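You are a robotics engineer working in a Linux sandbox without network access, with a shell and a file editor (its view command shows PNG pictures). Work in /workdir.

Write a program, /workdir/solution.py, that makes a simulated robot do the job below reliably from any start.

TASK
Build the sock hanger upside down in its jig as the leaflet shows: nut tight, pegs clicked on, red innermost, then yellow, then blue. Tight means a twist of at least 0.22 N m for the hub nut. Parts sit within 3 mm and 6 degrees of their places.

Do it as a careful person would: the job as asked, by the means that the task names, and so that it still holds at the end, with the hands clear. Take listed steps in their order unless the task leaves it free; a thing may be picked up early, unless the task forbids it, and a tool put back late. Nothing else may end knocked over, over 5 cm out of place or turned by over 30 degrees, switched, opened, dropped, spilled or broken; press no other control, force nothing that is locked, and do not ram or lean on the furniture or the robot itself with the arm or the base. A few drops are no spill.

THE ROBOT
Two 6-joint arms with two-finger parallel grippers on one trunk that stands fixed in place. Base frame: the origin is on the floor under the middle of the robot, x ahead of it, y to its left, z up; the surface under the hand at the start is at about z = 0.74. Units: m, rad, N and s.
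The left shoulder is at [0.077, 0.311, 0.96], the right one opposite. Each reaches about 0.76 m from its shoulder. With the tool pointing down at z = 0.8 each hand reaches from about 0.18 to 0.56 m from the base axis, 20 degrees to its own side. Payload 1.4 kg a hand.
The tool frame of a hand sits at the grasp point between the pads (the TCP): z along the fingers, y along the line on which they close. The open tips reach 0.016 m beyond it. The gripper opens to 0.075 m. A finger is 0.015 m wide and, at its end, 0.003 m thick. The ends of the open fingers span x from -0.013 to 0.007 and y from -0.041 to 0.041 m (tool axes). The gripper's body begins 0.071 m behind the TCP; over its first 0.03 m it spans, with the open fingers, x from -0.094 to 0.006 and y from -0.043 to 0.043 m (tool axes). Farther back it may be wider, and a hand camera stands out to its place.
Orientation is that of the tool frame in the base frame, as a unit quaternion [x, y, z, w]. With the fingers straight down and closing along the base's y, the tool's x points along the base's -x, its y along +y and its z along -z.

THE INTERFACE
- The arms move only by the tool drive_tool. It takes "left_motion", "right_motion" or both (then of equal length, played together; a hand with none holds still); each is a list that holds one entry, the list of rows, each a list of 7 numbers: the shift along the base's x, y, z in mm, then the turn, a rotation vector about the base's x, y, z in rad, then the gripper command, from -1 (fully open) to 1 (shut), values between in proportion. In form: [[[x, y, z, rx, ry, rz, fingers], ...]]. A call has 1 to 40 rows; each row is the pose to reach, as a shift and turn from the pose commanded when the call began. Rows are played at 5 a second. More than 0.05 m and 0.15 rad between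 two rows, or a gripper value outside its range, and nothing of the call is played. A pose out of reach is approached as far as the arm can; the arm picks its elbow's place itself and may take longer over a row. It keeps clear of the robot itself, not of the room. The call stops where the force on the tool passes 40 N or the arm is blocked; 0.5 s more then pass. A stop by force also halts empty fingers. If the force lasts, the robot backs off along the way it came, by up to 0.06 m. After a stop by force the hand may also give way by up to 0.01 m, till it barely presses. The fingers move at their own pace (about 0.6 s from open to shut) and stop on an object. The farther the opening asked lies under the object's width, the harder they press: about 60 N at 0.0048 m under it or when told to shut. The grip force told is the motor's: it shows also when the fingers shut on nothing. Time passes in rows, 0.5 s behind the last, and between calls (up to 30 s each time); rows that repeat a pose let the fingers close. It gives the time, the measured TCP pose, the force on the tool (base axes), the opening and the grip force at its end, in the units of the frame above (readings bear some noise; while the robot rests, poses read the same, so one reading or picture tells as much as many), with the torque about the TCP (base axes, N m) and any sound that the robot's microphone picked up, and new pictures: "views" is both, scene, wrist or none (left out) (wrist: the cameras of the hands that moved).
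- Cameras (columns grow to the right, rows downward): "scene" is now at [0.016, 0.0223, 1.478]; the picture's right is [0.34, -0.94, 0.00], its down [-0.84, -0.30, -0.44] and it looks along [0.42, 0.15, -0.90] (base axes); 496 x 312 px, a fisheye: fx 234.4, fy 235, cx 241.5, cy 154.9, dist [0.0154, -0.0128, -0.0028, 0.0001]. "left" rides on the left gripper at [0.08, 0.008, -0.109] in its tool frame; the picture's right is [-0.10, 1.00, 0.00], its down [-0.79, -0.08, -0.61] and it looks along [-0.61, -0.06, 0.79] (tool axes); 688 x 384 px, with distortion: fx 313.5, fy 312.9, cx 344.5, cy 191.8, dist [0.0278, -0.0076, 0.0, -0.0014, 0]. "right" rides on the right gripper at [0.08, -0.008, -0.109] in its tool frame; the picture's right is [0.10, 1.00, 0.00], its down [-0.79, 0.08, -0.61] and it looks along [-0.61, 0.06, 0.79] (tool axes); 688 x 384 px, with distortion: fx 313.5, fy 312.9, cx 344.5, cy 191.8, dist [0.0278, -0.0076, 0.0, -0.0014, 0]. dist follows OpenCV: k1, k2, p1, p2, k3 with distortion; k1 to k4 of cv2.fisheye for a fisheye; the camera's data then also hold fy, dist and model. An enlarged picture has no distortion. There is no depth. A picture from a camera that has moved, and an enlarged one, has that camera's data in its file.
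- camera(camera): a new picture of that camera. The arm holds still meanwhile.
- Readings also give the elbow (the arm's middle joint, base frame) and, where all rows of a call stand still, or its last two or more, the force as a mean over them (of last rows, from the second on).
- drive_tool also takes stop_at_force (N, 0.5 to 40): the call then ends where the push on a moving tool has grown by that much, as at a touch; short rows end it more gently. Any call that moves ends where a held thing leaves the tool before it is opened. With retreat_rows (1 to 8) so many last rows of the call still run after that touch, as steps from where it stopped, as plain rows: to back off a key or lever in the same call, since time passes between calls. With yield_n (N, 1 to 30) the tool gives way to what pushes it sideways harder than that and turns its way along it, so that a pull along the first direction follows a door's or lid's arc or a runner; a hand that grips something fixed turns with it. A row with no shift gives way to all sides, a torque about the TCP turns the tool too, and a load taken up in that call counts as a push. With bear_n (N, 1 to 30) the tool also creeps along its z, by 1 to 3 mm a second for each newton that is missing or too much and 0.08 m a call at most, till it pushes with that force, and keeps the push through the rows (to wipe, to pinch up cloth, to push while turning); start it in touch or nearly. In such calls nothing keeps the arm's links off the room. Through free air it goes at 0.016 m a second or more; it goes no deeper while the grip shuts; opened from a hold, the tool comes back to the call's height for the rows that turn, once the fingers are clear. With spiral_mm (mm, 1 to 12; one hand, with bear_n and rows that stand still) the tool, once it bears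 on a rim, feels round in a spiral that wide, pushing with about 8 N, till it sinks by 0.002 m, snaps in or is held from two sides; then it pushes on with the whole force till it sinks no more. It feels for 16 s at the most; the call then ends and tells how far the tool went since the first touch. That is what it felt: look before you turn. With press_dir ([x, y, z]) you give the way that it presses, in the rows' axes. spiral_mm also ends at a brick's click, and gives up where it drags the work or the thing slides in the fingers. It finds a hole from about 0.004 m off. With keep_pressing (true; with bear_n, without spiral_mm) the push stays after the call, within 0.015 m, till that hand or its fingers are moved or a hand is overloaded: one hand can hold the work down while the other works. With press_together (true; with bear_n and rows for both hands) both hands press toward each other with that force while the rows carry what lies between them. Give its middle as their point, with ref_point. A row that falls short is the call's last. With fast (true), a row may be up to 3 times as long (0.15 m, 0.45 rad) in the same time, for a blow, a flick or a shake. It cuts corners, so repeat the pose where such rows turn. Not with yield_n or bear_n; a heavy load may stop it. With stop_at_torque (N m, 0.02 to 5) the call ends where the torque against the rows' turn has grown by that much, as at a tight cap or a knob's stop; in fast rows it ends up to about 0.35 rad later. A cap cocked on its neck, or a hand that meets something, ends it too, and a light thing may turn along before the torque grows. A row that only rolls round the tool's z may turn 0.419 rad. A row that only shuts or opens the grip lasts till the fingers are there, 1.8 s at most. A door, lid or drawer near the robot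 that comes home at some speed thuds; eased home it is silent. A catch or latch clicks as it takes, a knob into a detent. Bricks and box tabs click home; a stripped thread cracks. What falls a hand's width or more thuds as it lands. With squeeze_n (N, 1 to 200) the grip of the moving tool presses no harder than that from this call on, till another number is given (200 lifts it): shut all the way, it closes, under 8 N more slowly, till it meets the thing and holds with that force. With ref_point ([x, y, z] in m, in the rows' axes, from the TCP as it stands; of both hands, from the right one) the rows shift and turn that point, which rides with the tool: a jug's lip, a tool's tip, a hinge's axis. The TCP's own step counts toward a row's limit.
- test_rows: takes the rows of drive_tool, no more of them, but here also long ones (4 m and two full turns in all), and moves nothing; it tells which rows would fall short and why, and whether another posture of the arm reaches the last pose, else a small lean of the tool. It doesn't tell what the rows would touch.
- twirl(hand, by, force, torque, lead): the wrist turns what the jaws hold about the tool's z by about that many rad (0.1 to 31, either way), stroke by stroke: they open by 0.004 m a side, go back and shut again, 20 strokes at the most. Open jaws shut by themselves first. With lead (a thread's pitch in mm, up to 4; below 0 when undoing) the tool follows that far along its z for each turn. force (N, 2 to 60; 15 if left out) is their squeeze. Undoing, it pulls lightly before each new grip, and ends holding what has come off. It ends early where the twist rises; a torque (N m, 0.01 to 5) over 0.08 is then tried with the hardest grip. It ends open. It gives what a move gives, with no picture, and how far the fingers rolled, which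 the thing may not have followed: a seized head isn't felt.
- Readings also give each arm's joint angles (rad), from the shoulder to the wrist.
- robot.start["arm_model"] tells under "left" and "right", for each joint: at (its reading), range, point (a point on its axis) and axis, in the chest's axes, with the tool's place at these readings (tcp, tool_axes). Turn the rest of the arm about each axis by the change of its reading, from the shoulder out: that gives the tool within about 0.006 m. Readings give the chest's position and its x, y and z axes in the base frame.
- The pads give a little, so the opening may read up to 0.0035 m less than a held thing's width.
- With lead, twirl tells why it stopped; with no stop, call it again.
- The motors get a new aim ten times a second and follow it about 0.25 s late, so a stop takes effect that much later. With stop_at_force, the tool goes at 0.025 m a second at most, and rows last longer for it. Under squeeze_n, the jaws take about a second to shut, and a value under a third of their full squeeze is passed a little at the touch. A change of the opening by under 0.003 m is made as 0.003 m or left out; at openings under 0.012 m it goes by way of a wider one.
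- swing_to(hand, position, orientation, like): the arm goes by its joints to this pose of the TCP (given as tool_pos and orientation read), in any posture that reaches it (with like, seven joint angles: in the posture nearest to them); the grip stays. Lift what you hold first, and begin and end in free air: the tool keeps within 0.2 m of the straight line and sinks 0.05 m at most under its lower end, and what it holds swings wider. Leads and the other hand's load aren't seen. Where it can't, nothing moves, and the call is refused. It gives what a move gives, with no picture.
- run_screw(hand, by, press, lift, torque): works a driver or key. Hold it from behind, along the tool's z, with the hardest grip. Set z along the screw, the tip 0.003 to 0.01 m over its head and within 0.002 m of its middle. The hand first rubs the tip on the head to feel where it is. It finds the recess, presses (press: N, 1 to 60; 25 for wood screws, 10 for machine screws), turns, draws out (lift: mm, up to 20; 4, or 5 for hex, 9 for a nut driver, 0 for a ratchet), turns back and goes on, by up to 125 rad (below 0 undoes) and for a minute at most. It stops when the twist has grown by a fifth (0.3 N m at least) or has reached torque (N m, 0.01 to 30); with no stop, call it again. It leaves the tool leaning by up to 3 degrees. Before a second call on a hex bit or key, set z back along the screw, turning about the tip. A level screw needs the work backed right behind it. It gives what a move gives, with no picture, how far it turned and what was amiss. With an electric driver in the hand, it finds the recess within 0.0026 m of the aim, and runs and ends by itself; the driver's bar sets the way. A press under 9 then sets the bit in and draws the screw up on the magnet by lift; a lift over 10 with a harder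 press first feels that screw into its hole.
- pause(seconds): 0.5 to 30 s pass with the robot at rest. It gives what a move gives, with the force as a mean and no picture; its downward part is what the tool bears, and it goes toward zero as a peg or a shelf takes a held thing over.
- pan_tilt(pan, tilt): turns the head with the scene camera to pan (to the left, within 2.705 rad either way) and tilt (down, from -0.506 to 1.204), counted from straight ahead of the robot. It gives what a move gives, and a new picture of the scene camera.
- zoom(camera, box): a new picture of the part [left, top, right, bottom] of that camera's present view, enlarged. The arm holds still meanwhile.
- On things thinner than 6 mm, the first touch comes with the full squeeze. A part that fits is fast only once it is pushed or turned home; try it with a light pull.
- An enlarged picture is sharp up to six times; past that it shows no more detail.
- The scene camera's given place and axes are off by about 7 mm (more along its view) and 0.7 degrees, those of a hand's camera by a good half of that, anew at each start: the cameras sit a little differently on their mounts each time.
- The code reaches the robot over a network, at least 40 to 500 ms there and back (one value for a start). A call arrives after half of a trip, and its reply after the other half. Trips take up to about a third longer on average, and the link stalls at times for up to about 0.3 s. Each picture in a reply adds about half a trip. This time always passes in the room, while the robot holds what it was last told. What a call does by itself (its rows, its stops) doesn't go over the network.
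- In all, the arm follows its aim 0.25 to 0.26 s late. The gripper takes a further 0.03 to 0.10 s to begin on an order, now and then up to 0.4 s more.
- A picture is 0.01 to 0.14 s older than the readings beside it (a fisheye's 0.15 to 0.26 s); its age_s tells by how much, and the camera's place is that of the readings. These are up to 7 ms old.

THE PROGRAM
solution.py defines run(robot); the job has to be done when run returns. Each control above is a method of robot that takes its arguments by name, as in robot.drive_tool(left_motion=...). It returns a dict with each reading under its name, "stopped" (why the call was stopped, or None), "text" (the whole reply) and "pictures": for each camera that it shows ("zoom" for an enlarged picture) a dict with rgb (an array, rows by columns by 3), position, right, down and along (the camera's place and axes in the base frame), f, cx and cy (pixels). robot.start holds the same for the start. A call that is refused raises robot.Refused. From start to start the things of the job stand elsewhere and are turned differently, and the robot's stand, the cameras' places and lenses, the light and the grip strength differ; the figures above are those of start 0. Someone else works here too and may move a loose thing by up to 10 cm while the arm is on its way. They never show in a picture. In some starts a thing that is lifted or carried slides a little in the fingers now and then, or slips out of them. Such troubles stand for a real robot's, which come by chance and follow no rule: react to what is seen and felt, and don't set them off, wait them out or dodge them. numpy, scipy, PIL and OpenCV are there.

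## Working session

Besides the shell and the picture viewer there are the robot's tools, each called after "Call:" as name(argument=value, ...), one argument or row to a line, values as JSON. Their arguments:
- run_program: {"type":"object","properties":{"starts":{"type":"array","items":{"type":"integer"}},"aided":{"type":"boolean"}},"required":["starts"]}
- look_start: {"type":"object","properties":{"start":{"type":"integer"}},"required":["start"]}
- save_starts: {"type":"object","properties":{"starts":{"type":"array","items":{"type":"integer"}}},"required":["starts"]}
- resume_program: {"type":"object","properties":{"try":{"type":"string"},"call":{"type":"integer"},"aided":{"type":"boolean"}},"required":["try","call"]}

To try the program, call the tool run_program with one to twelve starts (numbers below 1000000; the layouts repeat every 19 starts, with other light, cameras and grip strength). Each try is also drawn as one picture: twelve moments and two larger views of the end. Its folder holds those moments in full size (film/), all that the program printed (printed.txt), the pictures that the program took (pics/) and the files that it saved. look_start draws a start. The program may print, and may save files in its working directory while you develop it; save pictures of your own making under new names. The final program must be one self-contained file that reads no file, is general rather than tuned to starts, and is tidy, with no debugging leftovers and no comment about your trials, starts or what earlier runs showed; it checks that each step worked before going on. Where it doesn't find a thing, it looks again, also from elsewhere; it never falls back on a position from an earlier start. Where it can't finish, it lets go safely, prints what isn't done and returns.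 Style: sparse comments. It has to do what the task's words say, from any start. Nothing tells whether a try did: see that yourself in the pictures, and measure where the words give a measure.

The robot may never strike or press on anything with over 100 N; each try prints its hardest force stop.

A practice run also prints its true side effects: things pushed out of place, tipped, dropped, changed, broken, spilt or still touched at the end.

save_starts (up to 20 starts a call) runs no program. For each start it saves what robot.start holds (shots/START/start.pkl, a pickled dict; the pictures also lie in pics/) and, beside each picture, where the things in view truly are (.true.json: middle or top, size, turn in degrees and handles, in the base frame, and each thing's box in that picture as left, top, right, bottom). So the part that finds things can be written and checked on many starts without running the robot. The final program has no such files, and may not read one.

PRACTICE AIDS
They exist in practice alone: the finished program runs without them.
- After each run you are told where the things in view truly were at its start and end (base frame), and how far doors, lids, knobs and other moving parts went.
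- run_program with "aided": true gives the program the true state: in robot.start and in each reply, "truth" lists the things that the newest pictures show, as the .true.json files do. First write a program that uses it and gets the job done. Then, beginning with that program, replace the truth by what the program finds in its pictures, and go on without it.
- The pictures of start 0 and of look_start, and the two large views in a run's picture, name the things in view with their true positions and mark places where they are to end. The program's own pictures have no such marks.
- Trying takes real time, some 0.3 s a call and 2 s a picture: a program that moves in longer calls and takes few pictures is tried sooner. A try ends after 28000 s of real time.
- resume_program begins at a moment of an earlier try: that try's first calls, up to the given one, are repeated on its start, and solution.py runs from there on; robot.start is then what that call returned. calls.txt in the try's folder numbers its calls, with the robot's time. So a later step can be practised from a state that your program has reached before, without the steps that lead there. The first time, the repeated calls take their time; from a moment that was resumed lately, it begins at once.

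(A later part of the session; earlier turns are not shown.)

```bash
cd /workdir; cat src/c_fit.py; cat src/d_hand.py; cat src/z_debug.py; cat t/t1.py; cat dev.py; cat mont.py
```

```text
# ---------------------------------------------------------------- fitting models to pictures

def spread(*sd):
    """A covariance from standard deviations in mm (x, y, z) and degrees (about x, y, z)."""
    return np.diag((np.array(sd, float) * np.repeat([MM, DEG], 3)) ** 2)


def adjoint(T):
    R, (x, y, z) = T[:3, :3], T[:3, 3]
    return np.block([[R, np.array([[0, -z, y], [z, 0, -x], [-y, x, 0]]) @ R], [np.zeros((3, 3)), R]])


def moved_spread(cov, T):
    """The covariance of a pose error, restated from the frame T into its parent frame."""
    A = adjoint(T)
    return A @ cov @ A.T


class Body:
    """Models that move as one. Without cov it is fixed; a riding body is placed in the camera's frame."""

    def __init__(self, parts, T, cov=None, rides=False, weight=1.0):
        self.parts = parts if isinstance(parts, list) else [(parts, np.eye(4))]
        self.T, self.cov, self.rides, self.weight = T, cov, rides, weight
        self.match = self.seen = 0.0

    def in_camera(self, camera):
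        return self.T if self.rides else inv(camera) @ self.T


def unhidden(X, placed):
    """Which points (camera frame) no model hides."""
    free = np.ones(len(X), bool)
    ray, far = unit(X), np.linalg.norm(X, axis=1)
    for model, T in placed:
        c = apply(T, model.centre)
        near = free & (np.linalg.norm(np.cross(ray, c), axis=1) < model.radius) & (far > ray @ c - model.radius)
        if near.any():
            back = inv(T)
            free[near] = ~model.hides(back[:3, 3], apply(back, X[near]))
    return free


def edge_points(picture, camera, bodies):
    """For each body the edge points in view: place and tangent in its own frame, and length."""
    placed = [(m, b.in_camera(camera) @ T) for b in bodies for m, T in b.parts]
    found = []
    for b in bodies:
        rows = [np.zeros((0, 7))]
        for m, T in b.parts if b.weight else ():
            M = b.in_camera(camera) @ T
            i = m.outline(inv(M)[:3, 3])
            X = apply(M, m.X[i])
            i = i[(X[:, 2] > 0.03) & picture.holds(picture.project(X), 3)]
            i = i[unhidden(apply(M, m.X[i]), placed)]
            rows.append(np.c_[apply(T, m.X[i]), m.tangent[i] @ T[:3, :3].T, m.length[i]])
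        found.append(np.vstack(rows))
    return found


def project_edges(picture, M, rows):
    X = apply(M, rows[:, :3])
    uv = picture.project(X)
    along = (picture.project(X + 1e-4 * rows[:, 3:6] @ M[:3, :3].T) - uv) / 1e-4
    weight = np.minimum(1.5, np.linalg.norm(along, axis=1) * rows[:, 6] / 6)
    return X, uv, unit(along)[:, ::-1] * [-1, 1], weight


def fit(pictures, camera, camera_cov, bodies, reaches=(10, 7, 5, 4, 3, 3)):
    """Moves the camera and the free bodies so that their edges meet those in the pictures."""
    free = [b for b in bodies if b.cov is not None]
    start = [camera] + [b.T for b in free]
    prior = block_diag(*[np.linalg.inv(c) for c in [camera_cov] + [b.cov for b in free]])
    n = len(prior)
    for k, reach in enumerate(reaches):
        if k % 3 == 0:
            points = [edge_points(p, camera, bodies) for p in pictures]
        rows = [np.zeros((0, n + 4))]
        for picture, per_body in zip(pictures, points):
            px = max(3, int(reach * min(1, picture.f[0] / 600) ** 0.7))
            for j, (b, edges) in enumerate(zip(bodies, per_body)):
                if not len(edges):
                    continue
                M = b.in_camera(camera)
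                X, uv, normal, length = project_edges(picture, M, edges)
                offset, sure = picture.nearest_edges(uv, normal, px)
                G = np.stack([((picture.project(X + 1e-5 * e) - uv) * normal).sum(1) for e in np.eye(3)], 1) / 1e-5
                J = np.zeros((len(X), n))
                if not b.rides:
                    J[:, :6] = -np.c_[G, np.cross(X, G)]
                if b.cov is not None:
                    at, G = 6 + 6 * free.index(b), G @ M[:3, :3]
                    J[:, at:at + 6] = np.c_[G, np.cross(edges[:, :3], G)]
                rows.append(np.c_[J, offset, sure, length * picture.holds(uv, 2), np.full(len(X), j)])
        rows = np.vstack(rows)
        J, (offset, sure, length, owner) = rows[:, :n], rows[:, n:].T
        weight = sure * length * np.array([b.weight for b in bodies])[owner.astype(int)] / 2.5
        back = np.concatenate([untwist(inv(T) @ T0) for T, T0 in zip([camera] + [b.T for b in free], start)])
        x = np.zeros(n)
        for scale in reach * np.array([0.5, 0.35, 0.25, 0.2, 0.2]):
            w = weight / (1 + ((offset - J @ x) / scale) ** 2) ** 1.5
            info = (J.T * w) @ J + prior
            x = np.linalg.solve(info, (J.T * w) @ offset + prior @ back)
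        camera = camera @ twist(x[:6])
        for i, b in enumerate(free):
            b.T = b.T @ twist(x[6 + 6 * i:12 + 6 * i])
    cov = np.linalg.inv(info)
    good = sure * length * np.exp(-((offset - J @ x) / 1.3) ** 2)
    for j, b in enumerate(bodies):
        b.seen = length[owner == j].sum()
        b.match = good[owner == j].sum() / max(b.seen, 1)
    for i, b in enumerate(free):
        b.post = cov[6 + 6 * i:12 + 6 * i, 6 + 6 * i:12 + 6 * i]
    return camera, cov[:6, :6]


def slide(picture, camera, bodies, targets, span):
    """The turn of the camera that best lays the targets' edges on the picture's, within span pixels."""
    found = [project_edges(picture, b.in_camera(camera), e)
             for b, e in zip(bodies, edge_points(picture, camera, bodies)) if b in targets and len(e)]
    if not found:
        return np.eye(4)
    _, uv, normal, weight = (np.concatenate(c) for c in zip(*found))
    maps = np.pad(picture.oriented(), ((0, 0), (span + 2, span + 2), (span + 2, span + 2)), constant_values=0.15)
    way = np.round(np.arctan2(normal[:, 1], normal[:, 0]) / np.pi * 8).astype(int) % 8
    score = np.zeros((2 * span + 1,) * 2, np.float32)
    for (u, v), k, w in zip(np.round(uv).astype(int) + 2, way, weight):
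        score += w * maps[k, v:v + 2 * span + 1, u:u + 2 * span + 1]
    grid = np.arange(-span, span + 1) / span
    score = cv2.GaussianBlur(score, (0, 0), 1.5) * (1 - 0.1 * (grid[:, None] ** 2 + grid ** 2))
    step = np.array(cv2.minMaxLoc(score)[3]) - span
    a, b = unit(picture.rays([uv.mean(0), uv.mean(0) + step]))
    return turn(*np.cross(b, a))


# ---------------------------------------------------------------- an arm with its hand and camera

JOINTS = [0, 1, 3, 4, 5, 6]
STIFFNESS = np.array([80., 80., 80., 10., 10., 10.])
SUBSETS = [np.array([k >> j & 1 for j in range(6)], bool) for k in range(64)]
FULL_OPEN = 0.075


class Trouble(Exception):
    pass


class Chain:
    """The arm's geometry as its motors read it."""

    def __init__(self, start, side):
        m = start['arm_model'][side]
        chest = pose(start['chest position'], Rotation.from_matrix(np.array(start['chest axes']).T).as_matrix())
        self.at = np.array(m['at'])[JOINTS]
        self.low, self.high = np.array(m['range'])[JOINTS].T
        self.points = apply(chest, np.array(m['point'])[JOINTS])
        self.axes = unit(np.array(m['axis'])[JOINTS] @ chest[:3, :3].T)
        self.tool = chest @ pose(m['tcp'], Rotation.from_matrix(np.array(m['tool_axes']).T).as_matrix())

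    def forward(self, q):
        """The tool's pose, and each joint's point and axis."""
        R, t = np.eye(3), np.zeros(3)
        points, axes = np.empty((6, 3)), np.empty((6, 3))
        for k, (p, a) in enumerate(zip(self.points, self.axes)):
            points[k], axes[k] = R @ p + t, R @ a
            R = R @ cv2.Rodrigues(a * (q[k] - self.at[k]))[0]
            t = points[k] - R @ p
        return pose(t, R) @ self.tool, points, axes

    def jacobian(self, q, point=None):
        T, points, axes = self.forward(q)
        return T, np.vstack([np.cross(axes, (T[:3, 3] if point is None else point) - points).T, axes.T])

    def inverse(self, goal, seed=None):
        if seed is None:
            away, now = goal[:3, 3] - 0.17 * goal[:3, 2] - self.points[0], np.cross(self.axes[1], UP)
            swing = wrap(np.arctan2(away[1], away[0]) - np.arctan2(now[1], now[0]))
            seed = np.array([self.at[0] + swing * self.axes[0, 2], 0.6, 1.2, 0.9, np.pi / 2, 0])
            T, _, axes = self.forward(seed)
            seed[5] = np.arctan2(np.cross(T[:3, 1], goal[:3, 1]) @ axes[5], T[:3, 1] @ goal[:3, 1])
        q, scale = np.array(seed, float), np.repeat([1, 0.2], 3)
        for _ in range(25):
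            T, J = self.jacobian(q)
            miss = scale * np.r_[goal[:3, 3] - T[:3, 3], cv2.Rodrigues(goal[:3, :3] @ T[:3, :3].T)[0][:, 0]]
            if np.abs(miss).max() < 2e-5:
                q[5] = wrap(q[5])
                return q
            J = J * scale[:, None]
            step = np.linalg.solve(J.T @ J + 1e-6 * np.eye(6), J.T @ miss)
            q += step * min(1, 0.5 / np.abs(step).max())
        return None

    def slack(self, q):
        """How far the joints are from their ends, and the arm from full stretch."""
        return min((q - self.low).min(), (self.high - q).min(), q[2] - 0.33)


class Hand:
    # The calibration: joint offsets, their local changes, play, sag, the camera's mount and the base.
    OFFSET, LOCAL, PLAY, SAG, MOUNT, BASE = (slice(k, k + 6) for k in range(0, 36, 6))
    LOCAL_SD = 0.002

    def __init__(self, robot, side):
        self.robot, self.side = robot, side
        self.chain = Chain(robot.start, side)
        self.q = self.chain.at.copy()
        self.read(robot.start)
        self.aim = self.q.copy()
        self.grip, self.held = -1.0, None
        self.told_lens = inv(self.reading) @ Picture(robot.start['pictures'][side]).told
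        self.lens = self.told_lens
        self.x = np.zeros(36)
        self.x[self.PLAY] = 0.002
        self.P = np.diag(np.r_[0.012, 0.015, 0.015, 0.045, 0.04, 0.04, [self.LOCAL_SD] * 6, [0.002] * 6, [0.04] * 6,
                               [0.001] * 3, [0.008] * 3, 0.01, 0.01, 0.004, 0.004, 0.004, 0.012] ** 2)
        self.side_of_play = np.zeros(6)
        self.lead = np.array([[7, 24, 14, 16, 14, 13], [-7, -23, -21, -15, -14, -14]]) * 1e-3

    def read(self, reply):
        side = self.side
        self.reply = reply
        self.reading = pose(reply[side + '_tool_pos'], Rotation.from_quat(reply[side + '_orientation']).as_matrix())
        self.opening = reply[side + '_opening']
        self.force = np.array(reply[side + '_force'])
        q = np.array(reply[side + '_joint angles'])[JOINTS]
        T, J = self.chain.jacobian(q)
        miss = np.r_[self.reading[:3, 3] - T[:3, 3], rotvec(self.reading @ inv(T))]
        weight = np.repeat([30., 0.7], 3)
        self.before, self.q = self.q, q + np.linalg.solve((J.T * weight) @ J + np.eye(6), (J.T * weight) @ miss)

    def take(self, reply):
        self.read(reply)
        moved = self.q - self.before
        self.side_of_play = np.clip(self.side_of_play - moved / 0.003, -1, 1)
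        keep = np.ones(36)
        keep[self.LOCAL] = np.exp(-np.abs(moved) / 0.1 - np.abs(moved).max() / 0.5 - 0.02)
        self.x *= keep
        self.P = self.P * np.outer(keep, keep) + np.diag((1 - keep ** 2) * self.LOCAL_SD ** 2)

    def moments(self, q):
        T, points, axes = self.chain.forward(q)
        return (np.cross(apply(T, [-0.04, 0, -0.09]) - points, -UP) * axes).sum(1)

    def bent(self, q):
        x = self.x
        return x[self.OFFSET] + x[self.LOCAL] + x[self.PLAY] * self.side_of_play + x[self.SAG] * self.moments(q)

    def flange(self):
        return self.lens @ twist(self.x[self.MOUNT]) @ inv(self.lens)

    def tool(self, q=None):
        """Where the fingers truly are."""
        q = self.q if q is None else q
        return twist(self.x[self.BASE]) @ self.chain.forward(q + self.bent(q))[0] @ self.flange()

    def solve(self, goal, seed=None, slack=0.04):
        q = self.chain.inverse(inv(twist(self.x[self.BASE])) @ goal @ inv(self.flange()), seed)
        if q is None:
            return None
        q = q - self.bent(q - self.bent(q))
        return q if self.chain.slack(q) >= slack else None

    def camera(self):
        """The camera's pose, and its derivatives by the calibration."""
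        T = self.tool() @ self.lens
        _, points, axes = self.chain.forward(self.q + self.bent(self.q))
        into = adjoint(inv(T))
        J = into @ np.vstack([np.cross(points, axes).T, axes.T])
        return T, np.hstack([J, J, J * self.side_of_play, J * self.moments(self.q), np.eye(6), into])

    def camera_spread(self):
        H = self.camera()[1]
        return H @ self.P @ H.T + spread(0.1, 0.1, 0.1, 0.02, 0.02, 0.02)

    def learn(self, seen, cov):
        """Takes over a camera pose that was fitted with camera_spread() as its prior."""
        prior = self.camera_spread()
        gain = self.P @ self.camera()[1].T @ np.linalg.inv(prior)
        for _ in range(3):
            self.x += gain @ untwist(inv(self.camera()[0]) @ seen)
        self.P -= gain @ (prior - cov) @ gain.T
        self.P = (self.P + self.P.T) / 2

    def parts(self, opening=None):
        half = (self.opening if opening is None else opening) / 2
        return [(FINGERS[s], shift(y=s * half)) for s in (1, -1)] + [(PALM, np.eye(4))]

    def picture(self, around=None, zoom=1.0):
        """The whole view, or an enlargement around a point of the camera's frame."""
        if around is None:
            return Picture(self.robot.camera(camera=self.side)['pictures'][self.side])
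        data = self.robot.start['pictures'][self.side]
        size = np.array(data['rgb'].shape[1::-1])
        half = size / 2 / zoom
        centre = np.clip(around[:2] / around[2] * data['f'] + [data['cx'], data['cy']], half, size - half)
        corners = [int(v) for v in (*np.ceil(centre - half), *(centre + half))]
        return Picture(self.robot.zoom(camera=self.side, box=corners)['pictures']['zoom'])

    # ------------------------------------------------------------ moving

    def play(self, aims, **options):
        """Plays joint aims as rows; returns why the robot stopped, or None."""
        steps, last, T0 = [], self.aim, self.chain.forward(self.aim)[0]
        for q in aims:
            q = np.clip(q, self.chain.low + 0.004, self.chain.high - 0.004)
            T = self.chain.forward(q)[0]
            n = 1 + int(max(np.linalg.norm(T[:3, 3] - T0[:3, 3]) / 0.044, np.linalg.norm(rotvec(T @ inv(T0))) / 0.135))
            steps += [last + (q - last) * (k + 1) / n for k in range(n)]
            last, T0 = q, T
        for k in range(0, len(steps), 40):
            T0 = self.chain.forward(self.aim)[0]
            poses = [self.chain.forward(q)[0] for q in steps[k:k + 40]]
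            rows = [[*((T[:3, 3] - T0[:3, 3]) / MM).tolist(), *rotvec(T @ inv(T0)).tolist(), self.grip] for T in poses]
            reply = self.robot.drive_tool(**{self.side + '_motion': [rows]}, views='none', **options)
            self.take(reply)
            self.aim = steps[k:k + 40][-1]
            if reply['stopped'] or 'out of reach' in reply['text']:
                print('STOP', reply['stopped'], [l for l in reply['text'].split('\n') if 'reach' in l])  # DEBUG
                self.aim = self.q.copy()
                return reply['stopped'] or 'out of reach'
        return None

    def leading(self, way):
        """What to add to an aim so that friction lets the joints arrive: they go the way given, or stay."""
        return np.where(way > 0, self.lead[0], np.where(way < 0, self.lead[1], self.lead.mean(0)))

    def follow(self, path, pace=0.035, **options):
        """Goes along joint way points, pace metres to a row, slower at both ends."""
        path = np.array([self.q] + list(path))
        length = np.r_[0, np.cumsum(np.linalg.norm(np.diff(path, axis=0) * [.45, .45, .35, .28, .25, .22], axis=1) + 1e-9)]
        n = max(2, int(np.ceil(length[-1] / pace)) + 2)
        speed = np.minimum(np.minimum(np.arange(n) + 1.5, np.arange(n)[::-1] + 1.0), 3)
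        at = np.cumsum(speed) / speed.sum() * length[-1]
        qs = np.array([np.interp(at, length, column) for column in path.T]).T
        aims, way, anchor = [], np.zeros(6), self.q.copy()
        for q in qs:
            going = np.abs(q - anchor) > 0.003
            way[going], anchor[going] = np.sign(q - anchor)[going], q[going]
            aims.append(q + self.leading(way))
        stopped = self.play(aims + [aims[-1], qs[-1] + self.leading(0 * way)], **options)
        if not stopped and length[-1] > 0.06:
            sure = np.abs(qs[-1] - qs[-3]) > 0.01
            for j in np.flatnonzero(sure):
                self.lead[int(way[j] < 0), j] += 0.25 * np.clip(qs[-1, j] - self.q[j], -0.008, 0.008)
        return stopped

    def line(self, goal, step=0.01):
        """Joint way points of a straight move of the tool, or None."""
        start, q, path = self.tool(), self.q, []
        change = untwist(inv(start) @ goal)
        n = 1 + int(max(np.linalg.norm(change[:3]) / step, np.linalg.norm(change[3:]) / 0.1))
        for k in range(n):
            q = self.solve(start @ twist(change * (k + 1) / n), q, slack=-0.01)
            if q is None:
                return None
            path.append(q)
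        return path

    def align(self, point, goal, tolerance, tries=14):
        """Brings a frame that rides on the tool to the goal, moving the fewest joints that will do.

        The tolerances are mm along, and degrees about, the goal's axes."""
        scale = 1 / (np.array(tolerance) * np.repeat([MM, DEG], 3))
        scatter = np.array([1.2, 4, 4, 2, 1.5, 1.5]) * 1e-3
        extra = np.zeros((2, 6))
        for attempt in range(tries + 1):
            T = self.tool() @ point
            miss = -untwist(inv(goal) @ T) * scale
            if np.abs(miss).max() < 1 or attempt == tries:
                break
            J = self.chain.jacobian(self.q + self.bent(self.q), apply(inv(twist(self.x[self.BASE])), T[:3, 3]))[1]
            J = np.vstack([goal[:3, :3].T @ J[:3], goal[:3, :3].T @ J[3:]]) * scale[:, None]
            best = None
            for subset in SUBSETS[1:]:
                A = J[:, subset]
                change = np.linalg.solve(A.T @ A + 100 * np.eye(subset.sum()), A.T @ miss)
                cost = ((miss - A @ change) ** 2).sum() + ((A * scatter[subset]) ** 2).sum() * 0.35
                if best is None or cost < best[0]:
                    best = cost, subset, change
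            change = np.zeros(6)
            change[best[1]] = best[2]
            way, down = np.sign(change), (change < 0) * 1
            slack = np.abs(self.x[self.PLAY] * (self.side_of_play + way))
            aim = self.q + change + way * slack
            push = self.leading(way) + way * extra[down, range(6)]
            rest = self.leading(0 * way)
            if self.play([aim + rest + 0.8 * (push - rest), aim + push, aim + push, aim + rest]):
                return False
            short = np.clip((aim - self.q) * way, -0.004, 0.004)
            stuck = best[1] & (np.abs(self.q - self.before) < 0.0006)
            extra[down, range(6)] += np.where(stuck, 0.12 * np.abs(push - rest), 0.5 * short)
            self.trace = getattr(self, 'trace', []) + [(change, self.q - self.before, miss)]  # DEBUG
        self.nudges = attempt  # DEBUG
        return np.abs(miss).max() < 1.5

    def set_grip(self, opening, **options):
        self.grip = float(np.clip(1 - 2 * opening / FULL_OPEN, -1, 1))
        return self.play([self.aim] * 2, **options)

    def parked(self):
        return np.array([-1.3, 0.09, 1.6, 1.42, np.pi / 2, 0])
import pickle
np.set_printoptions(precision=2, suppress=True, linewidth=200)
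def mmdeg(v): return np.round(np.array(v)/np.repeat([MM,DEG],3),2)
def run(robot):
    H={s:Hand(robot,s) for s in ('left','right')}
    for h in H.values(): h.follow([h.parked()])
    robot.pan_tilt(pan=0.0,tilt=1.05)
    for b in ([60,70,230,240],[160,50,330,220],[260,70,430,240]): robot.zoom(camera='scene',box=b)
    rng=np.random.default_rng(1)
    for s,h in H.items():
      sg=1 if s=='left' else -1
      N=[]
      for k in range(6):
        G=flat(.46+rng.uniform(-.05,.04),sg*.1,.93,-sg*.4+rng.uniform(-.6,.6))@turn(y=-25*DEG)@turn(y=np.pi)
        point=inv(G)@pose(G[:3,3]-[0,0,.055])
        q=h.solve(G)
        if q is None: continue
        h.follow([q]); goal=G@point
        e0=mmdeg(untwist(inv(goal)@h.tool()@point)); h.trace=[]
        ok=h.align(point,goal,[.35,.35,1.5,.8,.8,1])
        N.append((h.nudges,bool(ok)))
        if k<2:
            print(s,e0,mmdeg(untwist(inv(goal)@h.tool()@point)))
            for c,m,mi in h.trace: print('   ',(c*1000).round(1),(m*1000).round(1))
      print(s,N,h.lead*1000)
      h.follow([h.parked()])
import json,glob,pickle,sys,time
import os
os.environ.setdefault('OPENBLAS_NUM_THREADS','1')
for _f in sorted(glob.glob('/workdir/src/[a-y]_*.py')): exec(compile(open(_f).read(),_f,'exec'))
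np.set_printoptions(precision=4, suppress=True, linewidth=170)
def load(f):
    d=json.load(open(f[:-4]+'.json')); d['rgb']=cv2.imread(f)[:,:,::-1]; p=Picture(d); p.name=f.split('/')[-1][:-4]; return p
def visible(pic,model,T,others=()):
    eye=inv(T)[:3,3]; i=model.outline(eye)
    Xc=apply(T,model.X[i]); uv=pic.project(Xc)
    ok=pic.holds(uv,3)&(Xc[:,2]>.02); i=i[ok]
    if len(i): i=i[~model.hides(eye,model.X[i])]
    for m,To in others:
        if len(i): i=i[~m.hides(inv(To)[:3,3],apply(inv(To)@T,model.X[i]))]
    return i
def draw(pic,items,scale=1,col=(0,0,255)):
    im=cv2.resize(pic.rgb[:,:,::-1],None,fx=scale,fy=scale,interpolation=cv2.INTER_CUBIC).copy()
    for k,(m,T) in enumerate(items):
        i=visible(pic,m,T,[x for j,x in enumerate(items) if j!=k])
        if not len(i): continue
        d=m.tangent[i]*m.length[i,None]*.3
        a=(pic.project(apply(T,m.X[i]-d))+.5)*scale-.5; b=(pic.project(apply(T,m.X[i]+d))+.5)*scale-.5
        for p,q in zip(a,b): cv2.line(im,tuple((p*16).astype(int)),tuple((q*16).astype(int)),col,1,cv2.LINE_AA,4)
    cv2.putText(im,getattr(pic,'name',''),(3,14),0,.45,(0,255,255),1)
    return im
def tile(ims,out,cols=2):
    h=max(i.shape[0] for i in ims); w=max(i.shape[1] for i in ims); rows=(len(ims)+cols-1)//cols
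    M=np.zeros((rows*h,cols*w,3),np.uint8)
    for k,i in enumerate(ims):
        r,c=divmod(k,cols); M[r*h:r*h+i.shape[0],c*w:c*w+i.shape[1]]=i
    cv2.imwrite(out,M)
def shapefit(build,P,free,groups,reaches=(12,8,6,4,3,3,3),prior=3.0,mask=None,step=2.5,verbose=True):
    """groups: list of [T_model_in_cam,[pics]]"""
    P=dict(P); P0=dict(P)
    for reach in reaches:
        cache={}
        def get(pic):
            ex=getattr(pic,'extra',{}); key=str(ex)
            if key not in cache:
                M=Model(*build({**P,**ex}),step=step); dC=[]
                for k in free:
                    s,r=build({**P,**ex,k:P[k]+.01}); dC.append((np.vstack(list(s)+[x[0] for x in r])*MM-M.corners)/.01)
                cache[key]=M,dC
            return cache[key]
        n=len(free); N=n+6*len(groups); Js=[];rs=[];ws=[];gs=[]
        for g,(T,pics) in enumerate(groups):
            for pic in pics:
                M,dC=get(pic); i=visible(pic,M,T)
                if getattr(pic,'sil',0) and len(i): i=silhouette(pic,M,T,i)
                if len(i)<5: continue
                X=M.X[i]; uv=pic.project(apply(T,X))
                tn=pic.project(apply(T,X+1e-4*M.tangent[i]))-uv; fs=np.linalg.norm(tn,axis=1)/1e-4
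                nr=unit(tn)[:,::-1]*[-1,1]
                rr=max(3,int(reach*min(1,pic.f[0]/700)**.5))
                off,w=pic.nearest_edges(uv,nr,rr)
                w=w*np.minimum(1,fs*M.length[i]/6)
                if mask is not None: w=w*mask(pic,uv)
                G=np.stack([((pic.project(apply(T,X+1e-5*e))-uv)*nr).sum(1)/1e-5 for e in np.eye(3)],1)
                J=np.zeros((len(i),N)); a,b,t=[x[i] for x in M.ends]
                for k in range(n): J[:,k]=(G*(dC[k][a]*(1-t[:,None])+dC[k][b]*t[:,None])).sum(1)
                J[:,n+6*g:n+6*g+3]=G; J[:,n+6*g+3:n+6*g+6]=np.cross(X,G)
                Js.append(J);rs.append(off);ws.append(w);gs.append(np.full(len(i),g))
        J=np.vstack(Js);r=np.concatenate(rs);w=np.concatenate(ws);gs=np.concatenate(gs)
        lam=np.r_[np.full(n,1/prior**2),np.tile([1/.01**2]*3+[1/.1**2]*3,len(groups))]*4
        x0=np.r_[[P0[k]-P[k] for k in free],np.zeros(N-n)]; x=np.zeros(N)
        for it in range(6):
            e=r-J@x; W=w/(1+(e/(reach/4 if it<3 else reach/6))**2)
            A=(J.T*W)@J+np.diag(lam); x=np.linalg.solve(A,(J.T*W)@r+lam*x0)
        for k,v in zip(free,x): P[k]+=v
        for g in range(len(groups)): groups[g][0]=groups[g][0]@twist(x[n+6*g:n+6*g+6])
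    e=r-J@x; sd=np.sqrt(np.diag(np.linalg.inv(A)))
    if verbose:
        print(' '.join(f'{k}={P[k]:.2f}({sd[j]:.2f})' for j,k in enumerate(free)))
        print('fit',[round(float((w*(np.abs(e)<1))[gs==g].sum()/w[gs==g].sum()),2) for g in range(len(groups))],'med',np.median(np.abs(e[w>.5])))
    return P
def align(pic,M,T,score,span=60):
    """2-D shift of the filled silhouette against a score image; returns the turned pose"""
    S=np.zeros((pic.h,pic.w),np.uint8)
    for s in M.solids:
        X=apply(T,s)
        if X[:,2].min()>.02: cv2.fillConvexPoly(S,cv2.convexHull(pic.project(X).astype(np.int32)),1)
    r=cv2.matchTemplate(cv2.copyMakeBorder(score.astype(np.float32),span,span,span,span,0),S.astype(np.float32),cv2.TM_CCORR)
    d=np.array(cv2.minMaxLoc(r)[3])-span
    c=np.argwhere(S)[:,::-1].mean(0); a,b=unit(pic.rays([c,c+d]))
    return turn(*np.cross(a,b))@T
def notdark(pic,uv):
    d=cv2.dilate(cv2.morphologyEx((cv2.blur(pic.rgb,(3,3)).max(2)<72).astype(np.uint8)&(np.ptp(cv2.blur(pic.rgb,(3,3)),axis=2)<14),cv2.MORPH_OPEN,np.ones((7,7),np.uint8)),np.ones((9,9),np.uint8))
    return 1-d[uv[:,1].astype(int),uv[:,0].astype(int)]

def silhouette(pic,M,T,i):
    eye=inv(T)[:3,3]; X=M.X[i]; s=unit(np.cross(M.tangent[i],X-eye))*.5*MM
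    far=lambda Y: eye+(Y-eye)*3
    return i[M.hides(eye,far(X+s),0)!=M.hides(eye,far(X-s),0)]
import sys, cv2, numpy as np
def mont(files, out, cols=2, scale=1.0):
    ims=[cv2.imread(f) for f in files]
    ims=[cv2.resize(i,None,fx=scale,fy=scale,interpolation=cv2.INTER_CUBIC if scale>1 else cv2.INTER_AREA) for i in ims]
    h=max(i.shape[0] for i in ims); w=max(i.shape[1] for i in ims)
    rows=(len(ims)+cols-1)//cols
    M=np.zeros((rows*h,cols*w,3),np.uint8)
    for k,i in enumerate(ims):
        r,c=divmod(k,cols); M[r*h:r*h+i.shape[0],c*w:c*w+i.shape[1]]=i
        cv2.putText(M,files[k].split('/')[-1][:-4],(c*w+3,r*h+14),0,0.45,(0,255,255),1)
    cv2.imwrite(out,M)
if __name__=='__main__':
    mont(sys.argv[4:],sys.argv[1],int(sys.argv[2]),float(sys.argv[3]))
```

```bash
cd /workdir; ls runs/011_start20/pics runs/011_start15/pics; python3 mont.py v/m.png 3 1 runs/011_start20/pics/*zoom*.png runs/011_start15/pics/*zoom*.png; cat shots/0/pics/000_scene.true.json | head -50
```

```text
runs/011_start15/pics:
000_left.json
000_left.png
000_right.json
000_right.png
000_scene.json
000_scene.png
004_scene.json
004_scene.png
005_zoom.json
005_zoom.png
006_zoom.json
006_zoom.png
007_zoom.json
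007_zoom.png

runs/011_start20/pics:
000_left.json
000_left.png
000_right.json
000_right.png
000_scene.json
000_scene.png
004_scene.json
004_scene.png
005_zoom.json
005_zoom.png
006_zoom.json
006_zoom.png
007_zoom.json
007_zoom.png
{"time_s": 0.0, "things": [{"name": "hanger hook", "centre": [0.334, 0.129, 0.751], "size": [0.057, 0.028, 0.096], "yaw": -25.0, "tilt": 80, "foot_top_z": [0.729, 0.773], "box": [228, 148, 252, 172]}, {"name": "hanger hub", "centre": [0.534, -0.196, 0.747], "size": [0.062, 0.062, 0.015], "yaw": -2.0, "tilt": 0, "foot_top_z": [0.74, 0.755], "box": [331, 131, 348, 149]}, {"name": "hanger arm", "centre": [0.597, 0.262, 0.75], "size": [0.16, 0.014, 0.021], "yaw": -72.0, "tilt": 0, "foot_top_z": [0.74, 0.761], "box": [210, 90, 250, 96]}, {"name": "hanger arm", "centre": [0.449, -0.465, 0.75], "size": [0.16, 0.014, 0.021], "yaw": 19.0, "tilt": 0, "foot_top_z": [0.74, 0.761], "box": [389, 161, 406, 203]}, {"name": "hanger arm", "centre": [0.423, 0.373, 0.75], "size": [0.16, 0.014, 0.021], "yaw": -12.0, "tilt": 0, "foot_top_z": [0.74, 0.761], "box": [171, 103, 199, 137]}, {"name": "hanger arm", "centre": [0.475, -0.607, 0.75], "size": [0.16, 0.014, 0.021], "yaw": 34.0, "tilt": 0, "foot_top_z": [0.74, 0.761], "box": [412, 166, 435, 207]}, {"name": "hub nut", "centre": [0.318, -0.06, 0.75], "size": [0.056, 0.056, 0.02], "yaw": 170.0, "tilt": 0, "foot_top_z": [0.74, 0.76], "box": [283, 174, 300, 191]}, {"name": "hanger peg", "centre": [0.463, 0.227, 0.791], "size": [0.025, 0.014, 0.074], "yaw": 4.0, "tilt": 0, "foot_top_z": [0.754, 0.828], "box": [222, 107, 229, 121]}, {"name": "hanger peg", "centre": [0.56, -0.331, 0.791], "size": [0.025, 0.014, 0.074], "yaw": -5.0, "tilt": 0, "foot_top_z": [0.754, 0.828], "box": [370, 134, 383, 147]}, {"name": "hanger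 peg", "centre": [0.519, -0.284, 0.791], "size": [0.025, 0.014, 0.074], "yaw": -5.0, "tilt": 0, "foot_top_z": [0.754, 0.828], "box": [359, 138, 371, 151]}, {"name": "hanger peg", "centre": [0.469, 0.139, 0.791], "size": [0.025, 0.014, 0.074], "yaw": 4.0, "tilt": 0, "foot_top_z": [0.754, 0.828], "box": [247, 112, 252, 127]}, {"name": "hanger peg", "centre": [0.512, -0.371, 0.791], "size": [0.025, 0.014, 0.074], "yaw": -5.0, "tilt": 0, "foot_top_z": [0.754, 0.828], "box": [379, 148, 391, 161]}, {"name": "hanger peg", "centre": [0.421, 0.18, 0.791], "size": [0.025, 0.014, 0.074], "yaw": 4.0, "tilt": 0, "foot_top_z": [0.754, 0.828], "box": [231, 120, 236, 135]}, {"name": "hanger peg", "centre": [0.557, -0.375, 0.791], "size": [0.025, 0.014, 0.074], "yaw": -5.0, "tilt": 0, "foot_top_z": [0.754, 0.828], "box": [379, 137, 393, 150]}, {"name": "hanger peg", "centre": [0.424, 0.136, 0.791], "size": [0.025, 0.014, 0.074], "yaw": 4.0, "tilt": 0, "foot_top_z": [0.754, 0.828], "box": [244, 124, 249, 138]}, {"name": "hanger peg", "centre": [0.564, -0.287, 0.791], "size": [0.025, 0.014, 0.074], "yaw": -5.0, "tilt": 0, "foot_top_z": [0.754, 0.828], "box": [361, 129, 372, 142]}]}
```

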